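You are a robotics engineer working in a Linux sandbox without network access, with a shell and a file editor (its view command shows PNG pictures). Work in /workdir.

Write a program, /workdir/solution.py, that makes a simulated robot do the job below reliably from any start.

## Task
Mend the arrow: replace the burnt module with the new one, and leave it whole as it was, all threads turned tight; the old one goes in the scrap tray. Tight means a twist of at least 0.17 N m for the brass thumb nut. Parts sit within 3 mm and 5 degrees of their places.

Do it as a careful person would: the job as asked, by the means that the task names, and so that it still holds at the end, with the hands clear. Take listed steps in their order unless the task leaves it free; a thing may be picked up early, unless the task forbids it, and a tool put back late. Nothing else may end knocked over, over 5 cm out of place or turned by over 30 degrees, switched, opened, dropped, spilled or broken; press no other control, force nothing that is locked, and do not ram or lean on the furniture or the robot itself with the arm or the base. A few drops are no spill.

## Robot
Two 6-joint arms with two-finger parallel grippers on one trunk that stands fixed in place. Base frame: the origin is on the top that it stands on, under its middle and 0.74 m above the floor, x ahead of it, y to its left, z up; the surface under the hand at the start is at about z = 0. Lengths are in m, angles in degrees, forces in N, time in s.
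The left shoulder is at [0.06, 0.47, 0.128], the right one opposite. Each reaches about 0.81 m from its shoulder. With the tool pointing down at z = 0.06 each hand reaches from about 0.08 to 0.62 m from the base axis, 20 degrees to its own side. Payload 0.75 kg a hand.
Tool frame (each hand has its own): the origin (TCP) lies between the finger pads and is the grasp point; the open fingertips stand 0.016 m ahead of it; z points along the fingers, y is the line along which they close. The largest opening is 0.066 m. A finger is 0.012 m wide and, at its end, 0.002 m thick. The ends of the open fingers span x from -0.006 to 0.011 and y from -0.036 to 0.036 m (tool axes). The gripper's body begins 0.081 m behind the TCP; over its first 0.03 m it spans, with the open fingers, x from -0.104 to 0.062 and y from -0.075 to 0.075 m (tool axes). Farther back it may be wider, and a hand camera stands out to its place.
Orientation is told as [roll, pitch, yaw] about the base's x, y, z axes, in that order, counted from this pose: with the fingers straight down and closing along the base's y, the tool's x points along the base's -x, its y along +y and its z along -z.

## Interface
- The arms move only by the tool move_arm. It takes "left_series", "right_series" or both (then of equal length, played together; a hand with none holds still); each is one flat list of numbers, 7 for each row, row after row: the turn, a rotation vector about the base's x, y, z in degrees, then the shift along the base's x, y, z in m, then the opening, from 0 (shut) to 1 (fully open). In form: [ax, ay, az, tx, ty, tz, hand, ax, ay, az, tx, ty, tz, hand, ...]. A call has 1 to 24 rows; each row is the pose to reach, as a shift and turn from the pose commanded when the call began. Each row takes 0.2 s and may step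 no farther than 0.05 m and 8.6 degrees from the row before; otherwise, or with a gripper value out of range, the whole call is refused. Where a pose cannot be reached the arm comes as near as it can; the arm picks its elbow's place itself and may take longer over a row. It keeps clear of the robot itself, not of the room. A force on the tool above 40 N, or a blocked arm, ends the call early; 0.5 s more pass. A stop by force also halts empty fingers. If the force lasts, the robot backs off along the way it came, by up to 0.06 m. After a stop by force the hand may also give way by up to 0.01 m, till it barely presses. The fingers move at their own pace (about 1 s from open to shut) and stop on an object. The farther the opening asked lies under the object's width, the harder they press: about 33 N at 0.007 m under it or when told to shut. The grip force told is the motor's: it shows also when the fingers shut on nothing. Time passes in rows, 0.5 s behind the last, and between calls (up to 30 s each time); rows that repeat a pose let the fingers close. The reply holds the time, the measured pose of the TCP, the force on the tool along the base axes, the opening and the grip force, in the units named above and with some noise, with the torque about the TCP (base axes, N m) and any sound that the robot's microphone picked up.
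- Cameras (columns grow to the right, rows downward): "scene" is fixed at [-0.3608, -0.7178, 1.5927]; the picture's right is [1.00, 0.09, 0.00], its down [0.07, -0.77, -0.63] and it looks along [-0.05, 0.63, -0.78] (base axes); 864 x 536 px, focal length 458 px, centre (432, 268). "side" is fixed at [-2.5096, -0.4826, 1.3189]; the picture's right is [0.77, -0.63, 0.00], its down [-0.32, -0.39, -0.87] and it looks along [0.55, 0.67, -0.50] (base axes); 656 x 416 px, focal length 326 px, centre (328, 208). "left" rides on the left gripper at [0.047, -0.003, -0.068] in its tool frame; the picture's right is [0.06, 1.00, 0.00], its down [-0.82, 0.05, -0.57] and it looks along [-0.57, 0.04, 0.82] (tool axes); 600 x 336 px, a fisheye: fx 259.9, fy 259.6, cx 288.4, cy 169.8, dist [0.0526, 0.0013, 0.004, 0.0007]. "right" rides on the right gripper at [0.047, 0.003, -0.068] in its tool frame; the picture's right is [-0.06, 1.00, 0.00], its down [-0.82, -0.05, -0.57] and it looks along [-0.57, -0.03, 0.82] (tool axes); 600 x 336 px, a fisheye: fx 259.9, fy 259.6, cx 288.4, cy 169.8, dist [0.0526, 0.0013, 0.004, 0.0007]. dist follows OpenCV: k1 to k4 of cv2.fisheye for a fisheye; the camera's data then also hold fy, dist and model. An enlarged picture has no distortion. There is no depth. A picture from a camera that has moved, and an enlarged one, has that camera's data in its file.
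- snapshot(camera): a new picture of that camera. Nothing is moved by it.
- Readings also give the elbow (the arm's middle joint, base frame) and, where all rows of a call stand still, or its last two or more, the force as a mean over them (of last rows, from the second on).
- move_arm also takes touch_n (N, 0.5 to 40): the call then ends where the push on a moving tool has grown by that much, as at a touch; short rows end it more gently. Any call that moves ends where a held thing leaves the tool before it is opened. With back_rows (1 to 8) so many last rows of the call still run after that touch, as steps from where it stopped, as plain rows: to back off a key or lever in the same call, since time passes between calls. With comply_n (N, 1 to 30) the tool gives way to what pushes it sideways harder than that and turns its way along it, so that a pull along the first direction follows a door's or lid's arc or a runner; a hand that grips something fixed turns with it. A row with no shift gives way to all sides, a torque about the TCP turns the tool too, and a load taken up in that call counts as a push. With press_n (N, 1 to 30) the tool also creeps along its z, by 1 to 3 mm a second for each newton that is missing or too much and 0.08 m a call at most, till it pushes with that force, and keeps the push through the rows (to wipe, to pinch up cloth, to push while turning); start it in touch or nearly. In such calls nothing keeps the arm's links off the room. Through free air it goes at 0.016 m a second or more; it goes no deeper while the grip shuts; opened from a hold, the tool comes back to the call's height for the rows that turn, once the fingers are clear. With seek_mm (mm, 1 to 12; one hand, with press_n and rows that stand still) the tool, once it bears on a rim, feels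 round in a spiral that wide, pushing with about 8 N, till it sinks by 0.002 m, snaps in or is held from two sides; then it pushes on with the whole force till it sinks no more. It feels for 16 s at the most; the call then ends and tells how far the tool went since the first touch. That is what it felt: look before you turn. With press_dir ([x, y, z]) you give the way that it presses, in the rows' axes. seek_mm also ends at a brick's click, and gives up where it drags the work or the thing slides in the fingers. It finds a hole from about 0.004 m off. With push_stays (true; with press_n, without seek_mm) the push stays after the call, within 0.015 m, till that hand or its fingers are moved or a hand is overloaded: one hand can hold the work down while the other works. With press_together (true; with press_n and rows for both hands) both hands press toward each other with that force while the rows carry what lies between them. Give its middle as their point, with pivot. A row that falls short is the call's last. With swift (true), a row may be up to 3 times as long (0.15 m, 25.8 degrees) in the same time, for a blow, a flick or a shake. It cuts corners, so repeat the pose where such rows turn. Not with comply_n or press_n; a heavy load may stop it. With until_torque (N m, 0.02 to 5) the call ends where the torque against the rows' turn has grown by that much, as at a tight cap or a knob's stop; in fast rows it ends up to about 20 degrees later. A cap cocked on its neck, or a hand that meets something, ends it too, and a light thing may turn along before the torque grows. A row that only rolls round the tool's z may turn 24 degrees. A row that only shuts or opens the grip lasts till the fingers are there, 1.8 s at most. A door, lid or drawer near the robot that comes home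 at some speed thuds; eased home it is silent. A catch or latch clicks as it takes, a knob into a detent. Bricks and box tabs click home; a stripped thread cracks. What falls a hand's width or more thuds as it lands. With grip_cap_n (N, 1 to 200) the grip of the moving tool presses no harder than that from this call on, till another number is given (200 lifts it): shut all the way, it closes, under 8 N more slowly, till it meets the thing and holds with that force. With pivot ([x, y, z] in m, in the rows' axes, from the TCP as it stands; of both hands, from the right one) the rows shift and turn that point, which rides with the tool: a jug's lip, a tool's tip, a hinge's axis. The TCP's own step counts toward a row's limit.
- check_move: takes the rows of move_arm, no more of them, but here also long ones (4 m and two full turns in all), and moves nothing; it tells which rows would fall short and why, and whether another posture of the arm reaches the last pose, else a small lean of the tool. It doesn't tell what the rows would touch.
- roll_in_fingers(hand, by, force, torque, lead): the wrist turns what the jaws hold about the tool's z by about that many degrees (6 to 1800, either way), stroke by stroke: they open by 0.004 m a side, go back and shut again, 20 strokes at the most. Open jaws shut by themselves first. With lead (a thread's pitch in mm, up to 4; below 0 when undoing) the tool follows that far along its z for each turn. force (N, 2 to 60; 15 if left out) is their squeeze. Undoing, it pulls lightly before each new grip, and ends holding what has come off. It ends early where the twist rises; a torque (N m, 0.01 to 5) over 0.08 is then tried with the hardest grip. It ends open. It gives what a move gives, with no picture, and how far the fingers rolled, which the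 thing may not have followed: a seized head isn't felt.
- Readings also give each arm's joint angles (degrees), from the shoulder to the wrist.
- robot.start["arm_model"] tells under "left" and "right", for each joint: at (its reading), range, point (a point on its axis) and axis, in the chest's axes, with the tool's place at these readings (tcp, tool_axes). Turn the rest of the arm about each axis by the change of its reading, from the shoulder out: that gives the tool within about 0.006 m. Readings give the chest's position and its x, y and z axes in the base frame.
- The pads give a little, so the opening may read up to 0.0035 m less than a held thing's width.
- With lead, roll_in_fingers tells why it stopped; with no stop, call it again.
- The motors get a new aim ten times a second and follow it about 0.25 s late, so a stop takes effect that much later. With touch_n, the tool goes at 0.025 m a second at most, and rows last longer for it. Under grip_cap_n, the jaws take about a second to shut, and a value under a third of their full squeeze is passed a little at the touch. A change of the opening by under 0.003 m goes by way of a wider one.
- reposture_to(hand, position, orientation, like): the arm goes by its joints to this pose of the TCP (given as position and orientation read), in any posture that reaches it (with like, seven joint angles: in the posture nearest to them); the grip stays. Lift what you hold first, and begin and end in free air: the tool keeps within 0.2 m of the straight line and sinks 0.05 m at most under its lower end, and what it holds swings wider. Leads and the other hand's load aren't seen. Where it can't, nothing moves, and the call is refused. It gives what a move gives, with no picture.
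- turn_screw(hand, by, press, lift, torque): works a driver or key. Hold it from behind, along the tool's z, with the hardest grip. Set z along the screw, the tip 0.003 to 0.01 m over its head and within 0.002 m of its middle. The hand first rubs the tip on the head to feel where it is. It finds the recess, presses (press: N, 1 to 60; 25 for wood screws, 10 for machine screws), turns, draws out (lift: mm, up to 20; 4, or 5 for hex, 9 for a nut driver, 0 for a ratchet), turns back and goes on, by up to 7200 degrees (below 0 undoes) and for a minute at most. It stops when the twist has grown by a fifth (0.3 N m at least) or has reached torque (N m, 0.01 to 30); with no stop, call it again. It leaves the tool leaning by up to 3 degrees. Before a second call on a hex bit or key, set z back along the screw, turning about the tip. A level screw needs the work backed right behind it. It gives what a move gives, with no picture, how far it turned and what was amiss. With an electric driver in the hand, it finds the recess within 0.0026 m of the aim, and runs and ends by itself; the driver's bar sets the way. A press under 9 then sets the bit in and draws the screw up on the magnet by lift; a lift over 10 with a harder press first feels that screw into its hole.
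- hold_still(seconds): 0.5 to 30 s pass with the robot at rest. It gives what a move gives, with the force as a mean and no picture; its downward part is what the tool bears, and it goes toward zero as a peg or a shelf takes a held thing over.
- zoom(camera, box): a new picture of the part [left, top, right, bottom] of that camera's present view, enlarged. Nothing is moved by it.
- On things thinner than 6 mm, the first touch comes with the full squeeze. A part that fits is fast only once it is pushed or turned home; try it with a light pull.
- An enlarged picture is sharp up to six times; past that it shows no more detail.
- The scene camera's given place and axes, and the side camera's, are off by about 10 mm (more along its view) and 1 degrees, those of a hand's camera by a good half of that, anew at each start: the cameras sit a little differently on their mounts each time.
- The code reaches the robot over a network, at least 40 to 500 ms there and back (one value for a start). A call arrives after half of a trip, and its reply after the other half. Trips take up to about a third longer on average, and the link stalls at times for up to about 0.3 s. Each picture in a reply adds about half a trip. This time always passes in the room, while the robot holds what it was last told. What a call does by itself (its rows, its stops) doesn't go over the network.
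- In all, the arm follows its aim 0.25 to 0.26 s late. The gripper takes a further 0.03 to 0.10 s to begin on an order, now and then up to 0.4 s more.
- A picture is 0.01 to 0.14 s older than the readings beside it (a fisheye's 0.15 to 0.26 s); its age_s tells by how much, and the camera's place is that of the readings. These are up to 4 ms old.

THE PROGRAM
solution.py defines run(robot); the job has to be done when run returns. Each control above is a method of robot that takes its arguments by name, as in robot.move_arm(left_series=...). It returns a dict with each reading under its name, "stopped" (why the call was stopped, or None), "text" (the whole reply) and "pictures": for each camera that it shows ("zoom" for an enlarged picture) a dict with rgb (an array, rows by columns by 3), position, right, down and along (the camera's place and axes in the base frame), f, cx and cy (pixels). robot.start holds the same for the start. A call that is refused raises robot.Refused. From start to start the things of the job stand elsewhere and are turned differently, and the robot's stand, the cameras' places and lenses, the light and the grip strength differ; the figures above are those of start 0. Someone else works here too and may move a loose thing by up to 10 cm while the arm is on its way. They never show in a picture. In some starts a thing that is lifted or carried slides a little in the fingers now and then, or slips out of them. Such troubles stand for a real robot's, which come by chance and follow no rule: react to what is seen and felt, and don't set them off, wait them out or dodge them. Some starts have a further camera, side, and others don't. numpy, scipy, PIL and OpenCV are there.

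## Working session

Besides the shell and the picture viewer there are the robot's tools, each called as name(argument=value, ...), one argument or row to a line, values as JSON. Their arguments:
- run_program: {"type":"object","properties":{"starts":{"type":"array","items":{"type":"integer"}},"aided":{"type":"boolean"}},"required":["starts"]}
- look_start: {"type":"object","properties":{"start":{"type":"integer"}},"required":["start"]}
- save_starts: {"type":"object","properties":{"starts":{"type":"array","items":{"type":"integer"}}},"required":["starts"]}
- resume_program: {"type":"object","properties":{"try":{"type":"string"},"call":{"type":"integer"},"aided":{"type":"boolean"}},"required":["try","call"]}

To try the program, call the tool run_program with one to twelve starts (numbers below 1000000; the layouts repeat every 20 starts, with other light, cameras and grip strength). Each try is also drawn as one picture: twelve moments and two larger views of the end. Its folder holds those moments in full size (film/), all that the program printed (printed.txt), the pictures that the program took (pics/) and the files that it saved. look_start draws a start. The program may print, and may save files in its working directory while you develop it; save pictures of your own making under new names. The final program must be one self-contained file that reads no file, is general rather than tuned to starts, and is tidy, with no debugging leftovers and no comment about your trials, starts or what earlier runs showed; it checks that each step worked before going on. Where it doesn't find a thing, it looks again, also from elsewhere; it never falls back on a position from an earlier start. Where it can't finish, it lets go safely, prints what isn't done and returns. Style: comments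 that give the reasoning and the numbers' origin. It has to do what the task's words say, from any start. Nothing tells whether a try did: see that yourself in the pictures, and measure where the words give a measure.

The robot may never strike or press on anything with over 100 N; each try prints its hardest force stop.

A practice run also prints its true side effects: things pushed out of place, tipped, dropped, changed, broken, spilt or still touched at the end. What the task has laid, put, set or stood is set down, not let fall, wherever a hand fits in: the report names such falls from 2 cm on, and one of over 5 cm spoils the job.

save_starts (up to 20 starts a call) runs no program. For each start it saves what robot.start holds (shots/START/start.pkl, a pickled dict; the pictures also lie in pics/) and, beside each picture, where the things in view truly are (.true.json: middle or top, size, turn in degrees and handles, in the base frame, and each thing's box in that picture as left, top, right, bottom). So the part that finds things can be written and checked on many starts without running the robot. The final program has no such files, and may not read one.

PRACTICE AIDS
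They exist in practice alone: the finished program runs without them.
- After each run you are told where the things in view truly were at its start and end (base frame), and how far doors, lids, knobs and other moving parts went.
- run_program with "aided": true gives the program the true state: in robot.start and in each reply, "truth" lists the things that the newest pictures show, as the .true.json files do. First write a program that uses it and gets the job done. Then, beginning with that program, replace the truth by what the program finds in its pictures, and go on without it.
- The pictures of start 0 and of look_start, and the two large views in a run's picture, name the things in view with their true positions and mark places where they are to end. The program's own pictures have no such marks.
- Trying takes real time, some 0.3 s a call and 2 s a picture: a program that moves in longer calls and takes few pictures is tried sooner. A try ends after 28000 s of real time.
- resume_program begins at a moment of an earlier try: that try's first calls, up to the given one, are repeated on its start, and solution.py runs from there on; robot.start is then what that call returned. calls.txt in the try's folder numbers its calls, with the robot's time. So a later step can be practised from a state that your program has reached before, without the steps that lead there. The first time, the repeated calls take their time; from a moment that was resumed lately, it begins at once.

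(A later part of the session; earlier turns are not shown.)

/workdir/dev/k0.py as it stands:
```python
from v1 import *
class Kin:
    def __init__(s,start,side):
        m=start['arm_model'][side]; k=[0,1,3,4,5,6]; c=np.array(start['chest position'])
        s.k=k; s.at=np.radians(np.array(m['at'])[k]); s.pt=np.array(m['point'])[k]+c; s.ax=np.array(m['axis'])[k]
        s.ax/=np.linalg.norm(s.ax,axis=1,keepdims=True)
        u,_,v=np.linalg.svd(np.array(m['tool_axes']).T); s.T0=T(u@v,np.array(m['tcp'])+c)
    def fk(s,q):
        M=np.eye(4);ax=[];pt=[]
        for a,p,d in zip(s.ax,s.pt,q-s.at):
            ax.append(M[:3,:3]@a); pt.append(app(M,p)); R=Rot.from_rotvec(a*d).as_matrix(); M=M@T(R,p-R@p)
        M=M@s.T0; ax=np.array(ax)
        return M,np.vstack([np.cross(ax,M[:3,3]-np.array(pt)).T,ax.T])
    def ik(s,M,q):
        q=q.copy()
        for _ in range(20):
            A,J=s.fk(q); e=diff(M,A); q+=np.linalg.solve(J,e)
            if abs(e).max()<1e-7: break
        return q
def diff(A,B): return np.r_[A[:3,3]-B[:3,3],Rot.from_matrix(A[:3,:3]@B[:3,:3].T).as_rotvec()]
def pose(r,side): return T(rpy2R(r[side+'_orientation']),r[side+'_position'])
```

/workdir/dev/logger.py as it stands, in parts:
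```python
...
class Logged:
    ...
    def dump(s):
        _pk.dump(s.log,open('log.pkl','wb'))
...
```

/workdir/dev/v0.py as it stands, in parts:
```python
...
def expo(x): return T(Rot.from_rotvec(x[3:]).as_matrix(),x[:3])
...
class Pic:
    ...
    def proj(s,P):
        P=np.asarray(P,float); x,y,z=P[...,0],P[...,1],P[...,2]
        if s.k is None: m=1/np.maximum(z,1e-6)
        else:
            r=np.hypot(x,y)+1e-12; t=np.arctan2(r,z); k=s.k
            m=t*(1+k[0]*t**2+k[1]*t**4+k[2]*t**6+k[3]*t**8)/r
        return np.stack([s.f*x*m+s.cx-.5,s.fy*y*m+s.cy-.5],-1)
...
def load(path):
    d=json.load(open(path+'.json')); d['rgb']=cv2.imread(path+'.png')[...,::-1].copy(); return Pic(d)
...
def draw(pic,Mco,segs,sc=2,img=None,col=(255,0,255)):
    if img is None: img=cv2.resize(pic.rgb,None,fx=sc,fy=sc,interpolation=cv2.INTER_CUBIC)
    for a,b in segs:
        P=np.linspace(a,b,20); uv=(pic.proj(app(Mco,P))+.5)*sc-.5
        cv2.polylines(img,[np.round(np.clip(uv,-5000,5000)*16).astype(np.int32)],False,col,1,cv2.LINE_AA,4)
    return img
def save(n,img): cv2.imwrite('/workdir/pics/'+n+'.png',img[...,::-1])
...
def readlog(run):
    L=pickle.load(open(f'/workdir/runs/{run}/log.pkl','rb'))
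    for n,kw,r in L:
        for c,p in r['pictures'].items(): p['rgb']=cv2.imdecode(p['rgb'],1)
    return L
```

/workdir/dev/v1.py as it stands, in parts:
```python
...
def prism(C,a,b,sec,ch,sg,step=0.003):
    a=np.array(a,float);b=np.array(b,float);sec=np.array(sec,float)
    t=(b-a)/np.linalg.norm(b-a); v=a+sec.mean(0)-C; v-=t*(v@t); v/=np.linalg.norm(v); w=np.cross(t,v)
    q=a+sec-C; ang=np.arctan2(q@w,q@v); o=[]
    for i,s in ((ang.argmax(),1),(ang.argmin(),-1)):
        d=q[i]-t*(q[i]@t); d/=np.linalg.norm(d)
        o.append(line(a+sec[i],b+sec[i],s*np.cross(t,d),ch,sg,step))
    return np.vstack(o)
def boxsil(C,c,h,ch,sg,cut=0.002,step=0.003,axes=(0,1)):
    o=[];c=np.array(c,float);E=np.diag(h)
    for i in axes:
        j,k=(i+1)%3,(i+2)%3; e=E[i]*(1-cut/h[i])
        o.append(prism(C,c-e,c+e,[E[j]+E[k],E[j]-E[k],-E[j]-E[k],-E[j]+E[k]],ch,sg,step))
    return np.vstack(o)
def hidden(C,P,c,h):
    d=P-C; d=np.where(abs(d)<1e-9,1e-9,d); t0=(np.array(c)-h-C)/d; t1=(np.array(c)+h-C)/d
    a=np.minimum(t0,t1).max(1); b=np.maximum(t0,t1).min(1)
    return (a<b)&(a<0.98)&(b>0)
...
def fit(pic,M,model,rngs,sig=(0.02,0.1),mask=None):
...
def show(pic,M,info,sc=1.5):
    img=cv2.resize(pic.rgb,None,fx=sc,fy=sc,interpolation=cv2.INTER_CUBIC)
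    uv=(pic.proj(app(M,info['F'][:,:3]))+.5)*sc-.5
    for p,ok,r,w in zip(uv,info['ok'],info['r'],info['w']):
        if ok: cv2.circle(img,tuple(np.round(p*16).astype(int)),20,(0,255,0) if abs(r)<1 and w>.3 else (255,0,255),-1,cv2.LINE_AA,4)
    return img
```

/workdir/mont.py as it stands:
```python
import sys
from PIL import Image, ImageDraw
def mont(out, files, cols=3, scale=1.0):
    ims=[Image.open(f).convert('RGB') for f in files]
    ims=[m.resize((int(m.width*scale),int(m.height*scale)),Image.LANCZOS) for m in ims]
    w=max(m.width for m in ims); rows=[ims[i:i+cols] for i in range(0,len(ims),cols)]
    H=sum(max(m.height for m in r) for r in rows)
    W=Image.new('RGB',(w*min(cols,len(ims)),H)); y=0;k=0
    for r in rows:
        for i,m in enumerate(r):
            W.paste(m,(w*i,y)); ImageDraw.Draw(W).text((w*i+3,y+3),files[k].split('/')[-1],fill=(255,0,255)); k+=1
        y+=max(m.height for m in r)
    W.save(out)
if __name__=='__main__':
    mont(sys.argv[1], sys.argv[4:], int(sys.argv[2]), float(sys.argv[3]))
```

```bash
cd /workdir/dev; cat > t4.py <<'EOF'
from k0 import *
from scipy.optimize import least_squares
np.set_printoptions(suppress=True,linewidth=200,precision=2)
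def stroke(C,a,b,zt=.024,w=.004):
    a=np.r_[a,0];b=np.r_[b,0]; t=(b-a)/np.linalg.norm(b-a); s=np.cross([0,0,1],t)
    sec=[s*w*np.cos(u)+[0,0,zt+w*np.sin(u)] for u in np.linspace(0,np.pi,9)]+[s*w+[0,0,.012],-s*w+[0,0,.012]]
    return prism(C,a,b,sec,1,-1)
def model(C):
    F=boxsil(C,(0,0,.006),(.12,.066,.006),0,1,cut=.012)
    F=np.vstack([F,stroke(C,(-.064,.018),(.008,.018)),stroke(C,(-.064,-.018),(.008,-.018))])
    F=F[~hidden(C,F[:,:3],(.075,0,.026),np.array((.026,.048,.015)))]
    H=boxsil(C,(.075,0,.026),(.024,.046,.014),0,-1,step=.002); H=H[H[:,2]>.03]
    return np.vstack([F,H])
out={}
for run in ['004_start16','004_start2','004_start5']:
    L=readlog(run); st=L[0][2]; tr={t['name']:t for t in st['truth']}['arrow sign board']
    B=T(rz(tr['yaw']),tr['centre'][:2]+[0]); E=np.eye(4); D=[]; ims=[]
    for n,kw,r in L[1:]:
        if n=='move_arm': last=r
        if n in('zoom','snapshot') and last['left_position'][1]<.3:
            p=Pic(list(r['pictures'].values())[0]); M0=inv(p.T)@B; k=p.f/260
            M,info=fit(p,M0,model,[k*x for x in (25,18,12,8,5,3,2)]+[2])
            C=B@inv(M); Tr=pose(last,'left'); X=inv(Tr)@p.T; Tt=C@inv(X)
            d=diff(Tt,Tr); print(n,round(info['inl'],2),np.array(last['left_joint angles']),d[:3]*1000,np.degrees(d[3:]),X[:3,3]*1000)
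            D.append((Tr,C,X,info['inl'],np.array(last['left_joint angles']))); ims.append(show(p,M,info,1))
    out[run]=D
    save('m_'+run,np.vstack([np.hstack(ims[:4]),np.hstack(ims[4:8])]))
pickle.dump(out,open('he.pkl','wb'))
EOF
python3 t4.py
```

```text
zoom 0.65 [ 62.4   9.4   0.  100.2  -0.8  70.3  89.4] [ 7.45 -4.04  0.47] [ 1.11 -2.76 -2.99] [ 46.87  -2.62 -68.36]
zoom 0.77 [ 62.4   9.5   0.  100.5  -0.3  69.7  44.4] [ 3.39 -6.6  -0.14] [ 0.78 -2.31 -3.05] [ 46.89  -2.77 -68.23]
zoom 0.84 [ 61.8   9.6   0.  100.5   0.8  70.   -1.5] [-1.14 -5.29 -0.46] [ 0.73 -1.56 -3.04] [ 46.88  -2.35 -68.57]
zoom 0.8 [ 61.8   9.6   0.  100.5   0.2  69.9  43.4] [ 3.23 -6.4  -0.25] [ 0.77 -2.28 -3.04] [ 46.74  -2.6  -68.41]
zoom 0.68 [ 62.2   9.6   0.  100.5  -0.8  70.   89.4] [ 7.33 -4.03  0.57] [ 1.11 -2.74 -3.  ] [ 46.57  -3.14 -67.96]
zoom 0.83 [ 62.3  10.1   0.   99.9  -1.1  71.2 134.4] [8.8  0.28 0.65] [ 1.88 -2.87 -3.03] [ 47.05  -2.94 -68.44]
zoom 0.85 [ 62.3  10.5   0.   99.4  -0.5  72.1 175.1] [6.62 4.01 0.76] [ 2.3  -2.38 -3.07] [ 47.13  -3.35 -68.16]
zoom 0.69 [62.3 10.6  0.  99.9 -1.  70.7 86.2] [ 7.25 -4.02  0.47] [ 1.01 -2.71 -3.02] [ 46.98  -3.   -68.13]
snapshot 0.82 [60.4 19.2  0.  89.7 -1.  72.  83.9] [ 6.12 -4.23  0.7 ] [ 1.21 -2.92 -2.94] [ 46.4  -3.2 -68.3]
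snapshot 0.69 [64.4 17.1  0.  93.8 -1.  70.7 88.2] [ 6.96 -4.46  0.01] [ 1.03 -2.8  -2.99] [ 46.78  -2.78 -68.54]
snapshot 0.69 [62.7 17.5  0.  92.2 -1.  71.1 86.2] [ 6.82 -4.42  0.39] [ 1.12 -2.85 -2.98] [ 47.08  -3.02 -68.2 ]
snapshot 0.67 [61.3 15.7  0.  96.  -1.  69.7 84.9] [ 6.81 -4.28  0.34] [ 1.17 -2.78 -3.09] [ 46.82  -2.96 -68.24]
snapshot 0.7 [63.2 20.6  0.  87.3 -1.  73.  86.9] [ 6.48 -4.26  0.31] [ 1.1  -2.93 -2.95] [ 46.51  -3.05 -68.38]
snapshot 0.69 [62.7 18.7  0.  91.3 -1.  71.5 86.3] [ 6.76 -4.38  0.38] [ 1.09 -2.86 -3.01] [ 46.77  -2.84 -68.15]
snapshot 0.78 [62.6 17.2  0.  88.7 -1.  76.3 86.1] [ 6.93 -4.23  0.12] [ 1.17 -2.92 -2.77] [ 46.72  -2.92 -68.6 ]
snapshot 0.74 [62.5 17.5  0.  91.4 -1.  71.4 86. ] [ 6.55 -4.4   0.55] [ 1.13 -2.89 -2.95] [ 46.84  -2.78 -68.14]
snapshot 0.7 [62.5 20.5  0.  87.5 -1.  77.8 85.8] [ 6.97 -4.36 -0.32] [ 1.05 -2.74 -2.97] [ 46.62  -2.86 -68.55]
snapshot 0.66 [62.4 15.6  0.  96.2 -0.9 64.7 85.7] [ 6.2  -4.62  0.36] [ 1.18 -3.06 -3.05] [ 46.81  -2.67 -68.37]
snapshot 0.69 [62.4 17.4  0.  92.2 -0.9 71.2 85.8] [ 6.74 -4.41  0.37] [ 1.08 -2.87 -3.01] [ 46.7   -3.07 -68.32]
snapshot 0.69 [60.2 17.7  0.  92.   4.3 71.2 82. ] [ 6.45 -3.68 -0.6 ] [ 1.01 -2.86 -2.95] [ 46.58  -3.28 -68.27]
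snapshot 0.72 [64.  17.7  0.  92.  -5.6 71.3 89.3] [ 6.71 -4.84  0.96] [ 1.25 -2.98 -3.05] [ 46.73  -2.95 -68.38]
snapshot 0.69 [62.7 17.7  0.  92.  -1.1 71.  86. ] [ 6.77 -4.17  0.55] [ 1.13 -2.9  -3.  ] [ 46.97  -2.94 -68.28]
zoom 0.69 [59.9 13.3  0.  94.6  0.1 71.6 48.4] [-10.06  -5.57   7.74] [-4.02  0.89  4.55] [ 47.    -2.46 -67.93]
zoom 0.54 [60.  13.5  0.  94.9  0.7 71.7  2.9] [-1.62 15.51  7.41] [-3.86  0.5   4.56] [ 47.16  -2.48 -68.38]
zoom 0.61 [ 59.8  14.1   0.   94.5   1.1  72.9 -42.5] [0.58 7.47 7.33] [-3.96  0.02  4.55] [ 47.29  -2.69 -68.44]
zoom 0.55 [59.8 14.1  0.  94.5  1.  72.   1.6] [-2.02 12.83  7.5 ] [-3.84  0.44  4.57] [ 47.2   -2.64 -68.18]
zoom 0.63 [59.8 14.1  0.  95.   0.  71.2 47.7] [-9.96 -5.91  7.44] [-3.88  0.76  4.57] [ 46.93  -2.25 -68.33]
zoom 0.45 [60.1 14.   0.  95.1 -0.7 71.6 93.1] [-10.04   2.17   7.65] [-4.57  0.9   4.48] [ 47.02  -2.64 -68.19]
zoom 0.83 [ 60.3  14.    0.   95.   -1.1  72.3 138.3] [-11.48 -13.     7.68] [-4.83  0.7   4.49] [ 46.71  -2.72 -68.22]
zoom 0.64 [60.3 14.   0.  95.1  0.  71.3 48.2] [-9.97 -5.63  7.44] [-3.96  0.83  4.59] [ 47.04  -2.71 -68.37]
snapshot 0.74 [61.4 21.2  0.  86.9  0.  72.2 49.2] [-9.8  -4.83  8.28] [-4.14  0.96  4.57] [ 46.97  -2.7  -68.15]
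snapshot 0.69 [65.3 19.   0.  91.2  0.  70.6 53.1] [-10.65  -5.65   8.42] [-4.05  1.14  4.66] [ 46.92  -2.55 -68.13]
snapshot 0.69 [63.7 19.1  0.  90.   0.  71.2 51.5] [-10.25  -5.27   7.98] [-4.07  1.09  4.61] [ 47.05  -2.7  -68.25]
snapshot 0.7 [62.5 17.5  0.  93.6  0.  69.8 50.2] [-9.99 -5.46  7.86] [-4.06  0.98  4.65] [ 47.13  -2.69 -68.62]
snapshot 0.66 [64.  22.5  0.  84.8  0.  73.  51.9] [-9.96 -5.26  8.28] [-4.11  1.24  4.57] [ 46.98  -2.5  -68.25]
snapshot 0.69 [63.8 20.6  0.  88.8  0.  71.5 51.6] [-10.05  -5.36   8.33] [-4.09  1.11  4.62] [ 46.87  -2.83 -68.43]
snapshot 0.72 [63.7 19.   0.  86.1  0.  76.6 51.5] [-9.86 -5.07  7.73] [-4.    1.19  4.5 ] [ 47.27  -2.58 -68.46]
snapshot 0.71 [63.6 19.2  0.  88.7  0.  71.6 51.4] [-10.1   -5.12   8.49] [-4.1   1.2   4.57] [ 47.13  -2.76 -68.13]
snapshot 0.71 [64.3 22.   0.  85.5 -3.  76.9 53. ] [-11.19  -5.55   7.25] [-4.2   1.08  4.44] [ 46.64  -2.51 -68.18]
snapshot 0.68 [62.2 18.3  0.  92.5  3.2 66.3 49.1] [-8.87 -5.07  8.62] [-3.95  1.13  4.73] [ 47.26  -2.65 -68.64]
snapshot 0.69 [62.9 19.3  0.  89.7  0.3 71.4 51.1] [-10.03  -5.29   8.16] [-4.08  1.14  4.66] [ 46.78  -2.51 -68.08]
snapshot 0.68 [62.1 21.4  0.  86.5  3.7 75.5 49. ] [-9.37 -5.33  8.48] [-3.84  0.94  4.69] [ 46.68  -2.47 -67.98]
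snapshot 0.71 [64.8 18.7  0.  91.8 -4.  67.5 54.3] [-10.73  -5.46   7.78] [-4.31  1.29  4.48] [ 47.19  -2.4  -68.46]
snapshot 0.7 [63.9 19.2  0.  89.9 -0.4 71.1 51.6] [-9.96 -5.12  8.11] [-4.13  1.08  4.57] [ 47.15  -2.79 -68.29]
zoom 0.65 [ 64.    4.4   0.  106.6  -0.5  68.6  47.2] [-12.87   6.68   8.44] [-2.01  2.64  0.24] [ 47.28  -2.67 -68.4 ]
zoom 0.81 [ 63.9   4.5   0.  107.    0.1  68.4   2.2] [-7.02 11.14  8.21] [-1.98  2.77  0.19] [ 47.29  -3.29 -68.06]
zoom 0.77 [ 63.7   4.6   0.  107.    0.8  68.5 -43.3] [ 0.96 10.48  8.09] [-2.    3.07  0.14] [ 47.49  -3.11 -68.2 ]
zoom 0.8 [ 63.6   4.6   0.  107.2   0.2  68.    1. ] [-6.86 11.02  8.37] [-1.97  2.79  0.21] [ 46.99  -2.82 -68.06]
zoom 0.64 [ 63.7   4.6   0.  107.2  -0.5  68.3  46.4] [-12.75   6.57   8.58] [-2.03  2.63  0.28] [ 47.36  -2.81 -68.29]
zoom 0.75 [ 64.1   4.9   0.  107.1  -1.3  69.1  92.7] [-13.7   -1.36   8.3 ] [-1.67  2.48  0.21] [ 47.29  -2.57 -68.45]
zoom 0.84 [ 64.1   5.3   0.  106.6  -1.   69.8 137. ] [-8.92 -7.18  8.44] [-1.54  2.61  0.13] [ 47.    -2.47 -68.12]
zoom 0.63 [ 64.1   5.3   0.  106.8  -0.7  68.4  47.9] [-12.72   6.53   8.61] [-1.96  2.62  0.28] [ 47.25  -2.79 -68.31]
snapshot 0.73 [ 65.6  11.7   0.  100.8  -0.7  68.1  49. ] [-12.74   6.72   9.02] [-1.9   2.51  0.33] [ 46.9   -2.68 -67.93]
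snapshot 0.74 [ 70.3  10.3   0.  103.3  -0.6  67.2  53.7] [-12.73   7.45   8.46] [-1.67  2.51  0.34] [ 47.35  -2.87 -68.36]
snapshot 0.71 [ 68.2  10.5   0.  102.5  -0.6  67.5  51.5] [-12.71   7.21   8.42] [-1.76  2.49  0.34] [ 47.22  -2.72 -68.61]
snapshot 0.67 [ 67.    8.3   0.  106.   -0.7  66.5  50.4] [-12.58   6.82   8.61] [-1.8   2.45  0.41] [ 47.47  -2.88 -68.26]
snapshot 0.73 [68.6 13.6  0.  98.  -0.6 68.9 51.9] [-13.02   8.03   8.41] [-1.78  2.62  0.27] [ 46.57  -3.15 -68.41]
snapshot 0.71 [ 68.3  11.7   0.  101.4  -0.7  67.9  51.6] [-12.64   7.09   8.7 ] [-1.76  2.57  0.33] [ 47.39  -2.71 -68.18]
snapshot 0.73 [68.2  9.8  0.  99.  -0.7 72.9 51.5] [-13.28   7.17   8.53] [-1.78  2.58  0.07] [ 47.33  -3.02 -68.54]
snapshot 0.73 [ 68.2  10.5   0.  101.4  -0.6  67.8  51.5] [-12.67   7.38   8.57] [-1.75  2.54  0.28] [ 47.24  -2.87 -68.09]
snapshot 0.71 [69.  12.8  0.  99.4 -3.8 72.2 53.4] [-13.51   7.14   8.26] [-1.73  2.73  0.27] [ 47.16  -3.04 -68.2 ]
snapshot 0.71 [ 66.6   9.3   0.  104.8   2.7  63.1  48.4] [-11.8    7.45   9.04] [-1.86  2.35  0.43] [ 47.5   -2.62 -68.27]
snapshot 0.72 [ 67.5  10.3   0.  102.8  -0.5  67.3  51. ] [-12.79   6.95   8.74] [-1.81  2.49  0.34] [ 47.61  -2.66 -68.01]
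snapshot 0.7 [ 66.5  12.3   0.  100.2   2.9  71.1  48.5] [-11.91   6.24  10.05] [-1.97  2.61  0.34] [ 47.38  -2.78 -68.22]
snapshot 0.72 [ 69.5   9.8   0.  104.3  -5.1  63.7  55. ] [-13.42   7.88   7.2 ] [-1.53  2.54  0.37] [ 47.35  -2.54 -68.13]
snapshot 0.71 [ 68.3  10.2   0.  102.9  -1.   67.2  51.6] [-12.92   7.4    8.31] [-1.76  2.52  0.32] [ 47.21  -2.71 -68.54]
```

```bash
cd /workdir/dev; cat > t5.py <<'EOF'
from k0 import *
from scipy.optimize import least_squares
exec(open('t4.py').read().split('out={}')[0])
out={}
for run in ['004_start16','004_start2','004_start5']:
    L=readlog(run); st=L[0][2]; tr={t['name']:t for t in st['truth']}['arrow sign board']; K=Kin(st,'left')
    B=T(rz(tr['yaw']),tr['centre'][:2]+[0]); V=[]
    for n,kw,r in L[1:]:
        if n=='move_arm': last=r
        if n in('zoom','snapshot') and last['left_position'][1]<.3:
            p=Pic(list(r['pictures'].values())[0]); V.append((p,pose(last,'left'),np.radians(np.array(last['left_joint angles'])[K.k])))
    Xs=np.array([inv(Tr)@p.T for p,Tr,q in V]); X0=T(Rot.from_matrix(Xs[:,:3,:3]).mean().as_matrix(),Xs[:,:3,3].mean(0))
    qs=[K.ik(p.T@inv(X0),q) for p,Tr,q in V]
    def cam(x,q): return K.fk(q+x[:6])[0]@X0@expo(x[6:12])
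    x=np.zeros(15)
    for rnd in range(3):
        Ms=[]
        for (p,Tr,q),q2 in zip(V,qs):
            k=p.f/260; Bx=T(rz(np.degrees(x[14])),[x[12],x[13],0]); 
            M,info=fit(p,inv(cam(x,q2))@B@Bx,model,[k*x for x in ((25,18,12,8,5,3,2) if rnd==0 else (5,3,2))]+[2]); Ms.append(M)
        def res(x,full=True):
            Bx=T(rz(np.degrees(x[14])),[x[12],x[13],0]); o=[]
            for M,q in zip(Ms,qs):
                d=diff(B@Bx@inv(M)@inv(X0),cam(x,q)@inv(X0)); o.append(d/np.r_[[.0003]*3,[.002]*3])
            return np.r_[np.ravel(o),x[:6]/.05,x[6:9]/.01,x[9:12]/.02,x[12:14]/.0004,x[14]/.005]
        s=least_squares(res,x,loss='soft_l1'); x=s.x
    r=res(x)[:-15].reshape(-1,6)*np.r_[[.3]*3,[.115]*3]
    X=X0@expo(x[6:12])
    print(run,'dq',np.degrees(x[:6]),'cam',X[:3,3]*1000,X0[:3,3]*1000,np.degrees(x[9:12]),'B',x[12:]*1000)
    print(r.std(0)); print(r[:8])
    out[run]=(X,X0)
pickle.dump(out,open('he.pkl','wb'))
print(X0)
EOF
python3 t5.py
```

```text
004_start16 dq [ 1.01  0.45 -0.62 -2.7   0.58 -1.  ] cam [ 44.53  -7.07 -68.04] [ 46.79  -2.91 -68.32] [-0.54 -0.77 -0.21] B [-0.22  0.05 -3.3 ]
[0.14 0.14 0.25 0.05 0.09 0.03]
[[ 0.07 -0.02 -0.12 -0.06  0.13  0.01]
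 [-0.02 -0.23 -0.4   0.1   0.05 -0.04]
 [-0.05 -0.19 -0.47  0.01  0.09 -0.04]
 [-0.14 -0.12 -0.42  0.08  0.07 -0.03]
 [-0.05 -0.05  0.02 -0.06  0.13  0.01]
 [ 0.22 -0.19 -0.16  0.01  0.02 -0.02]
 [ 0.09 -0.24 -0.02 -0.05  0.08 -0.08]
 [ 0.04  0.26  0.01 -0.1   0.12  0.03]]
004_start2 dq [ 0.34 -1.62  1.5   2.66 -3.54  3.03] cam [ 50.11   0.77 -71.67] [ 47.02  -2.6  -68.28] [ 0.45  0.44 -0.17] B [  0.11   0.27 -10.23]
[0.21 0.32 0.18 0.08 0.05 0.04]
[[-0.08 -0.32  0.27  0.1  -0.    0.  ]
 [-0.05 -0.27  0.03  0.1  -0.03 -0.01]
 [-0.11  0.31  0.06 -0.1  -0.03 -0.09]
 [-0.06 -0.28  0.11  0.11 -0.03 -0.03]
 [-0.06 -0.51  0.03  0.18 -0.04 -0.01]
 [-0.1  -0.05  0.21  0.05 -0.04 -0.04]
 [-0.   -0.12  0.16  0.02 -0.01 -0.05]
 [-0.01 -0.32  0.02  0.12 -0.02 -0.01]]
004_start5 dq [-1.31 -0.59  0.89  3.47 -0.56 -1.18] cam [ 57.41  -0.36 -76.48] [ 47.26  -2.81 -68.26] [-0.33 -0.27 -0.01] B [ 0.35  0.15 18.27]
[0.14 0.26 0.22 0.05 0.08 0.04]
[[ 0.01  0.1   0.15 -0.04  0.15  0.03]
 [-0.17 -0.2   0.2   0.1   0.01 -0.06]
 [ 0.1   0.03  0.32 -0.02  0.04 -0.12]
 [-0.2  -0.33  0.31  0.13  0.04 -0.06]
 [ 0.04  0.04  0.21 -0.05  0.16  0.02]
 [ 0.09 -0.17 -0.04  0.01  0.1  -0.04]
 [ 0.11 -0.03  0.21 -0.13  0.1  -0.1 ]
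 [ 0.16  0.08  0.22 -0.    0.13  0.02]]
[[ 0.06 -0.82 -0.57  0.05]
 [ 1.    0.05  0.03 -0.  ]
 [-0.   -0.58  0.82 -0.07]
 [ 0.    0.    0.    1.  ]]
```

```bash
cd /workdir/dev; cat > t6.py <<'EOF'
from k0 import *
he=pickle.load(open('he.pkl','rb'))
ims=[]
for run in he:
    L=readlog(run); X,X0=he[run]; row=[]
    for n,kw,r in L[1:]:
        if n=='move_arm': last=r
        if n=='zoom' and last['left_position'][1]>.3:
            p=Pic(r['pictures']['zoom']); o=last['left_opening']/2; print(o)
            segs=[]
            for s in (1,-1):
                segs+=[((.006,s*o,.016),(-.006,s*o,.016)),((.006,s*o,.016),(.011,s*o,-.004)),((-.006,s*o,.016),(-.006,s*o,-.02))]
            p.rgb=(255*(p.rgb/255)**.6).astype(np.uint8)
            row.append(draw(p,inv(X),segs,sc=1))
    ims.append(np.hstack([row[0],row[2],row[3]]))
save('m',np.vstack(ims))
EOF
python3 t6.py
```

```text
0.033
0.02295
0.01205
0.0
0.03305
0.02295
0.01205
0.0
0.033
0.023
0.01195
0.0
```

View /workdir/pics/m.png

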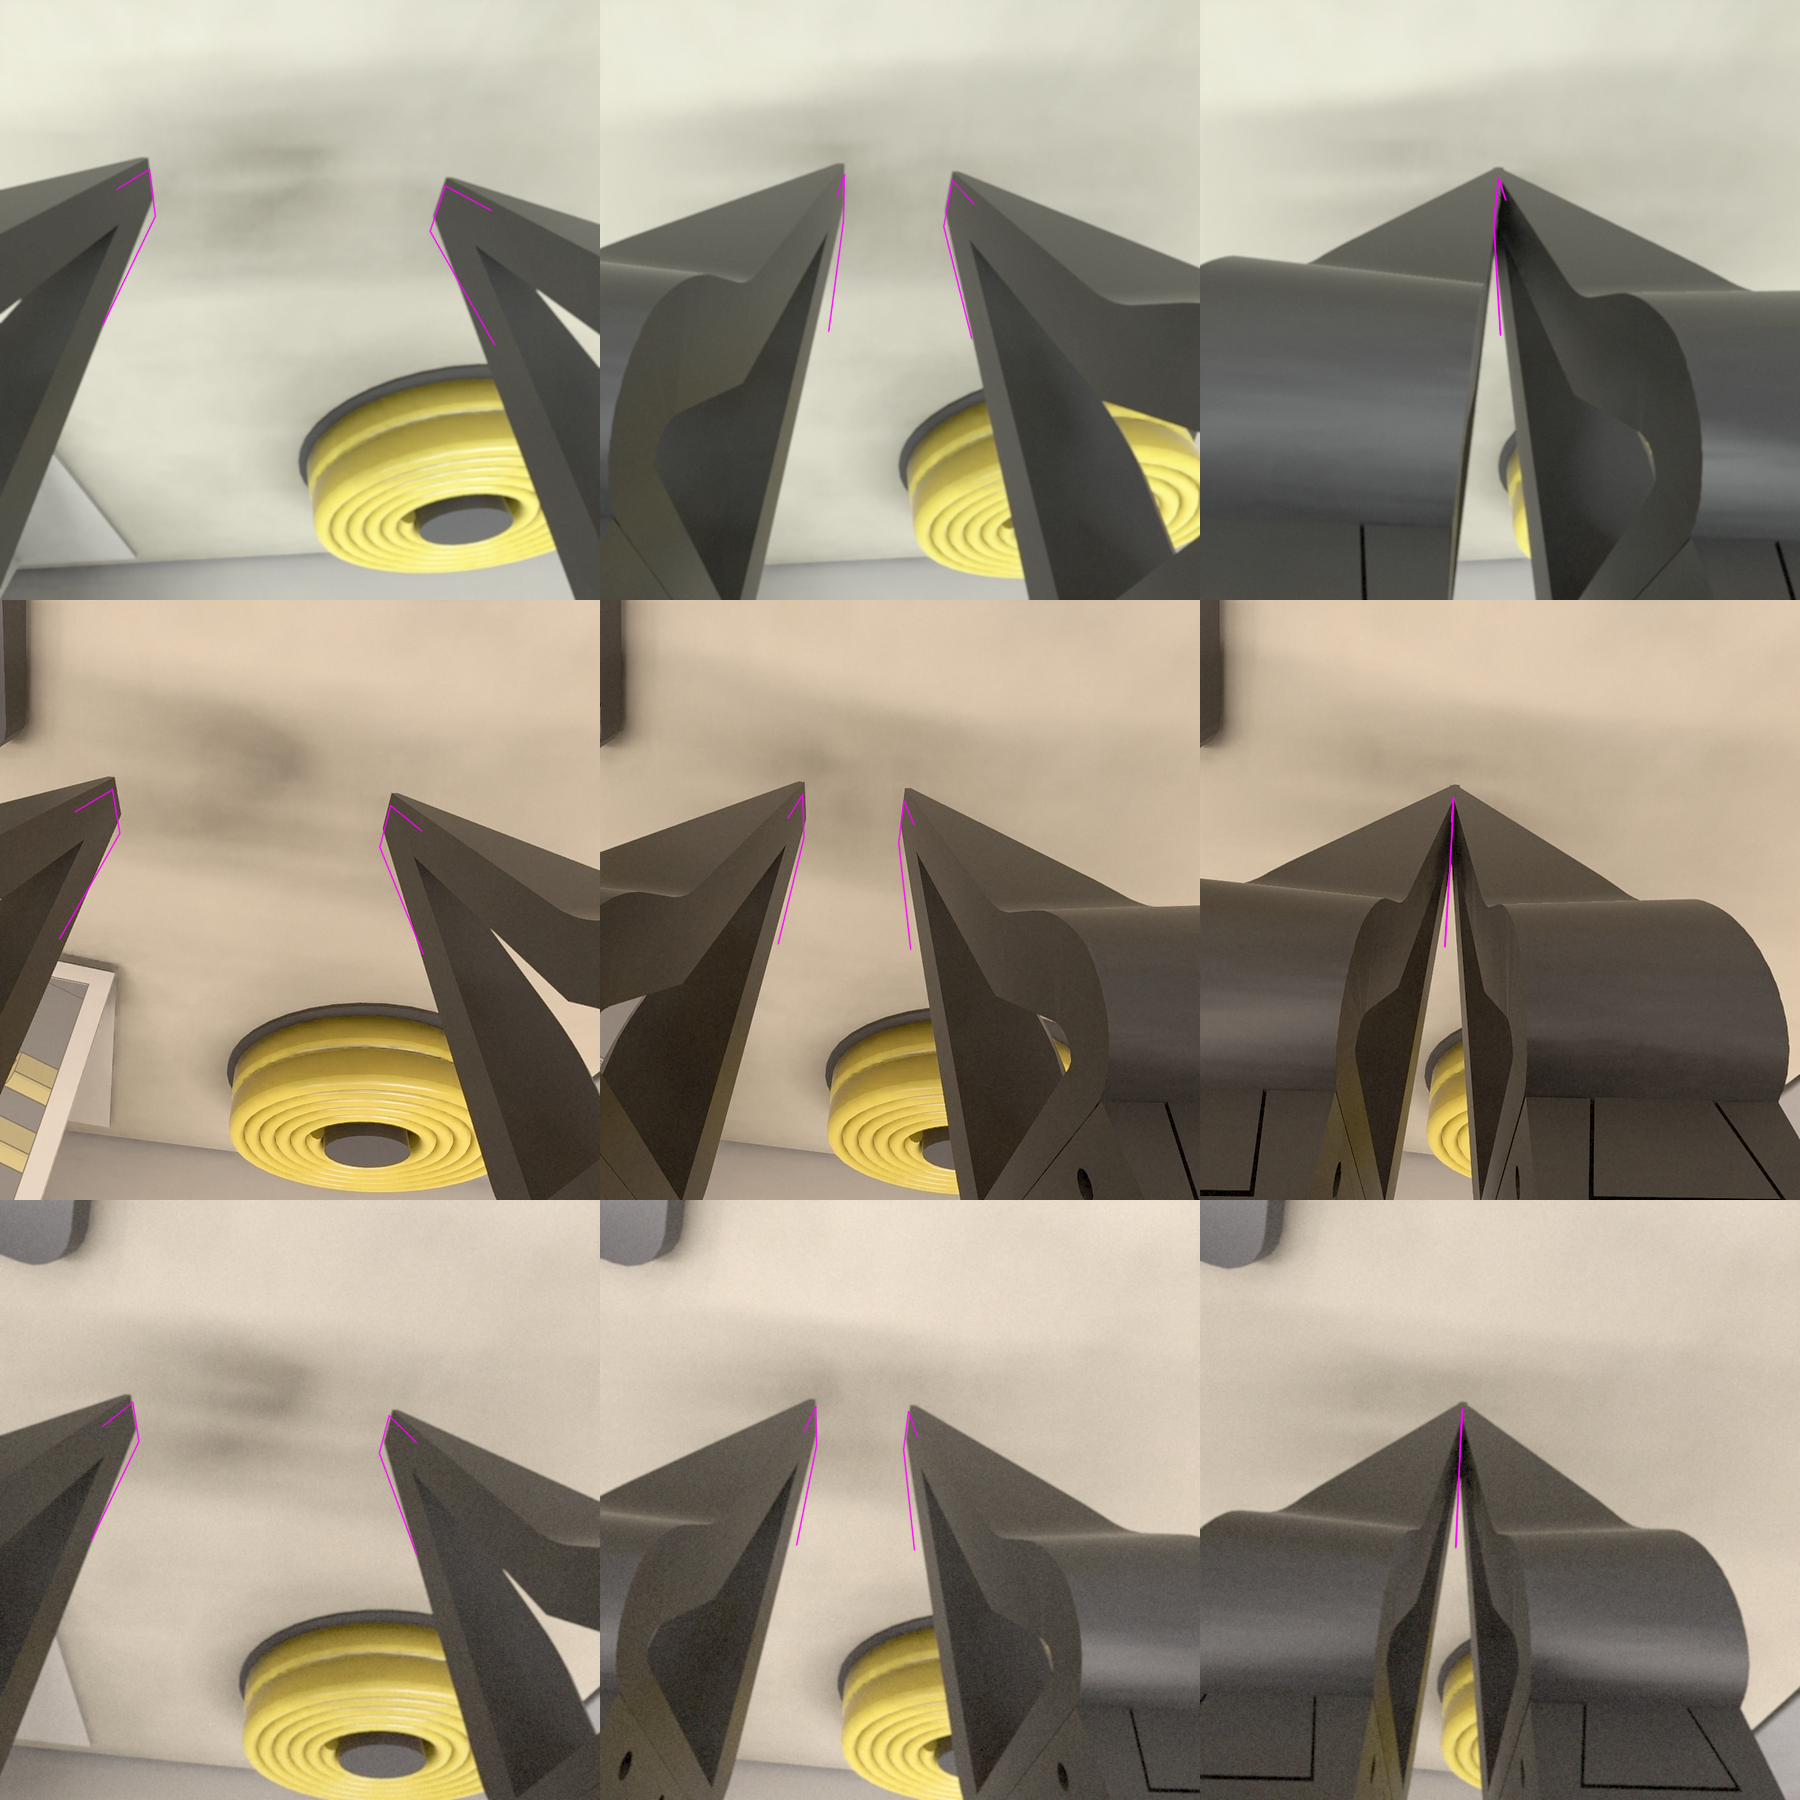

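```bash
cd /workdir/dev; cat > t7.py <<'EOF'
from k0 import *
from scipy.optimize import least_squares
np.set_printoptions(suppress=True,linewidth=200,precision=2)
he=pickle.load(open('he.pkl','rb'))
obs=[]
def edge(prof,i):
    g=abs(np.gradient(cv2.GaussianBlur(prof[None],(0,0),.8)[0])); j=i-4+g[i-4:i+5].argmax()
    return j+.5*(g[j-1]-g[j+1])/(g[j-1]-2*g[j]+g[j+1])
for ri,run in enumerate(he):
    L=readlog(run); X,X0=he[run]
    for n,kw,r in L[1:]:
        if n=='move_arm': last=r
        if n=='zoom' and last['left_position'][1]>.3 and last['left_opening']>.01:
            p=Pic(r['pictures']['zoom']); o=last['left_opening']/2; G=p.rgb.astype(np.float32).mean(2)
            dark=G<85
            for s in (1,-1):
                u,v=p.proj(app(inv(X),[.0075,s*o,.016])).round().astype(int)
                A=[];Bb=[];C=[]
                for du in range(14,110,4):
                    c=u+s*du
                    if c<3 or c>596: continue
                    i=v-15+dark[v-15:,c].argmax(); A.append((c,edge(G[:,c],i)))
                for lst,rows in ((Bb,range(v+8,v+28,2)),(C,range(v+55,v+185,4))):
                    for rr in rows:
                        m=u-s*30; i=m+s*(dark[rr,m:].argmax() if s>0 else dark[rr,:m+1][::-1].argmax()); lst.append((edge(G[rr],i),rr))
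                for k,pts in enumerate((A,Bb,C)): obs.append((ri,k,s,o,p.ray(np.array(pts)),p.f))
Xs=[he[r][0] for r in he]
def lines(x):
    return [((x[0],x[1],.016),(x[2],x[3],-.014)),((.006,x[4],.016),(-.006,x[5],.016+x[10])),((x[6],x[7],.016),(x[8],x[9],-.024))]
def res(x,pri=True):
    Ls=np.array(lines(x)); o=[]
    for ri,k,s,op,rays,f in obs:
        X=Xs[ri].copy(); d=x[11+6*ri:17+6*ri]; X[:3,3]+=d[:3]; X[:3,:3]=Rot.from_rotvec(d[3:]).as_matrix()@X[:3,:3]
        P=Ls[k].copy(); P[:,1]=s*(P[:,1]+op); P=app(inv(X),P); n=np.cross(P[0],P[1]); n/=np.linalg.norm(n)
        o.append(rays@n*f/.3/np.sqrt(len(rays))*2)
    d=x[11:].reshape(3,6)/np.array([.0003,.0003,.003,.002,.002,.01])
    return np.r_[np.concatenate(o),d.ravel(),x[10]/.0002]
x0=np.r_[.0075,.002,.018,.017,0,0,-.005,0,-.008,.001,0,np.zeros(18)]
s=least_squares(res,x0,loss='soft_l1',x_scale=.001)
print(np.array(lines(s.x))*1000); d=s.x[11:].reshape(3,6); print(d[:,:3]*1000,np.degrees(d[:,3:]))
r=res(s.x); i=0
for ob in obs:
    n=len(ob[4]); e=r[i:i+n]*.3*np.sqrt(n)/2; i+=n; print(ob[:4],round(e.mean(),2),round(e.std(),2),end=' | ')
    if ob[1]==2: print()
EOF
python3 t7.py
```

```text
[[[  8.4    1.55  16.  ]
  [ 14.29  15.16 -14.  ]]

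 [[  6.    -0.07  16.  ]
  [ -6.    -0.13  15.97]]

 [[ -1.4   -0.14  16.  ]
  [-16.14   4.02 -24.  ]]]
[[ 0.15 -0.43 -0.38]
 [ 0.07 -0.32 -1.85]
 [-0.27 -0.47  1.2 ]] [[-0.14  0.   -0.5 ]
 [-0.08 -0.06  0.09]
 [-0.08  0.05 -0.22]]
(0, 0, 1, 0.033) -0.0 0.06 | (0, 1, 1, 0.033) 0.09 0.05 | (0, 2, 1, 0.033) -0.02 0.05 | 
(0, 0, -1, 0.033) 0.03 0.07 | (0, 1, -1, 0.033) -0.04 0.09 | (0, 2, -1, 0.033) -0.17 0.06 | 
(0, 0, 1, 0.02295) 0.02 0.06 | (0, 1, 1, 0.02295) -0.12 0.04 | (0, 2, 1, 0.02295) -0.26 0.05 | 
(0, 0, -1, 0.02295) 0.17 0.07 | (0, 1, -1, 0.02295) 0.24 0.04 | (0, 2, -1, 0.02295) 0.16 0.04 | 
(0, 0, 1, 0.01205) 0.28 0.04 | (0, 1, 1, 0.01205) 0.24 0.06 | (0, 2, 1, 0.01205) 0.11 0.04 | 
(0, 0, -1, 0.01205) 0.06 0.11 | (0, 1, -1, 0.01205) -0.2 0.06 | (0, 2, -1, 0.01205) -0.21 0.06 | 
(1, 0, 1, 0.03305) -0.02 0.1 | (1, 1, 1, 0.03305) 0.01 0.07 | (1, 2, 1, 0.03305) 0.06 0.07 | 
(1, 0, -1, 0.03305) 0.03 0.05 | (1, 1, -1, 0.03305) 0.0 0.09 | (1, 2, -1, 0.03305) -3.81 11.21 | 
(1, 0, 1, 0.02295) -0.02 0.07 | (1, 1, 1, 0.02295) -0.26 0.09 | (1, 2, 1, 0.02295) -0.25 0.07 | 
(1, 0, -1, 0.02295) 0.28 0.06 | (1, 1, -1, 0.02295) 0.34 0.08 | (1, 2, -1, 0.02295) -0.12 1.41 | 
(1, 0, 1, 0.01205) 0.32 0.09 | (1, 1, 1, 0.01205) 0.26 0.07 | (1, 2, 1, 0.01205) 0.24 0.07 | 
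(1, 0, -1, 0.01205) 0.16 0.07 | (1, 1, -1, 0.01205) -0.11 0.06 | (1, 2, -1, 0.01205) -0.3 0.07 | 
(2, 0, 1, 0.033) 0.12 0.1 | (2, 1, 1, 0.033) 0.15 0.07 | (2, 2, 1, 0.033) -0.11 0.1 | 
(2, 0, -1, 0.033) 0.0 0.06 | (2, 1, -1, 0.033) -0.04 0.1 | (2, 2, -1, 0.033) -0.16 0.06 | 
(2, 0, 1, 0.023) 0.22 0.1 | (2, 1, 1, 0.023) 0.12 0.03 | (2, 2, 1, 0.023) -0.19 0.08 | 
(2, 0, -1, 0.023) 0.08 0.06 | (2, 1, -1, 0.023) -0.02 0.09 | (2, 2, -1, 0.023) -0.08 0.06 | 
(2, 0, 1, 0.01195) 0.21 0.08 | (2, 1, 1, 0.01195) -0.16 0.1 | (2, 2, 1, 0.01195) -0.43 0.09 | 
(2, 0, -1, 0.01195) 0.28 0.06 | (2, 1, -1, 0.01195) 0.26 0.12 | (2, 2, -1, 0.01195) 0.23 0.06 | 
```

```bash
cd /workdir; python3 mont.py pics/m.png 4 0.75 $(for s in $(seq 0 19); do echo shots/$s/pics/000_left.png; done); python3 mont.py pics/m2.png 4 0.75 $(for s in $(seq 0 19); do echo shots/$s/pics/000_right.png; done)
```

```text
(no output)
```

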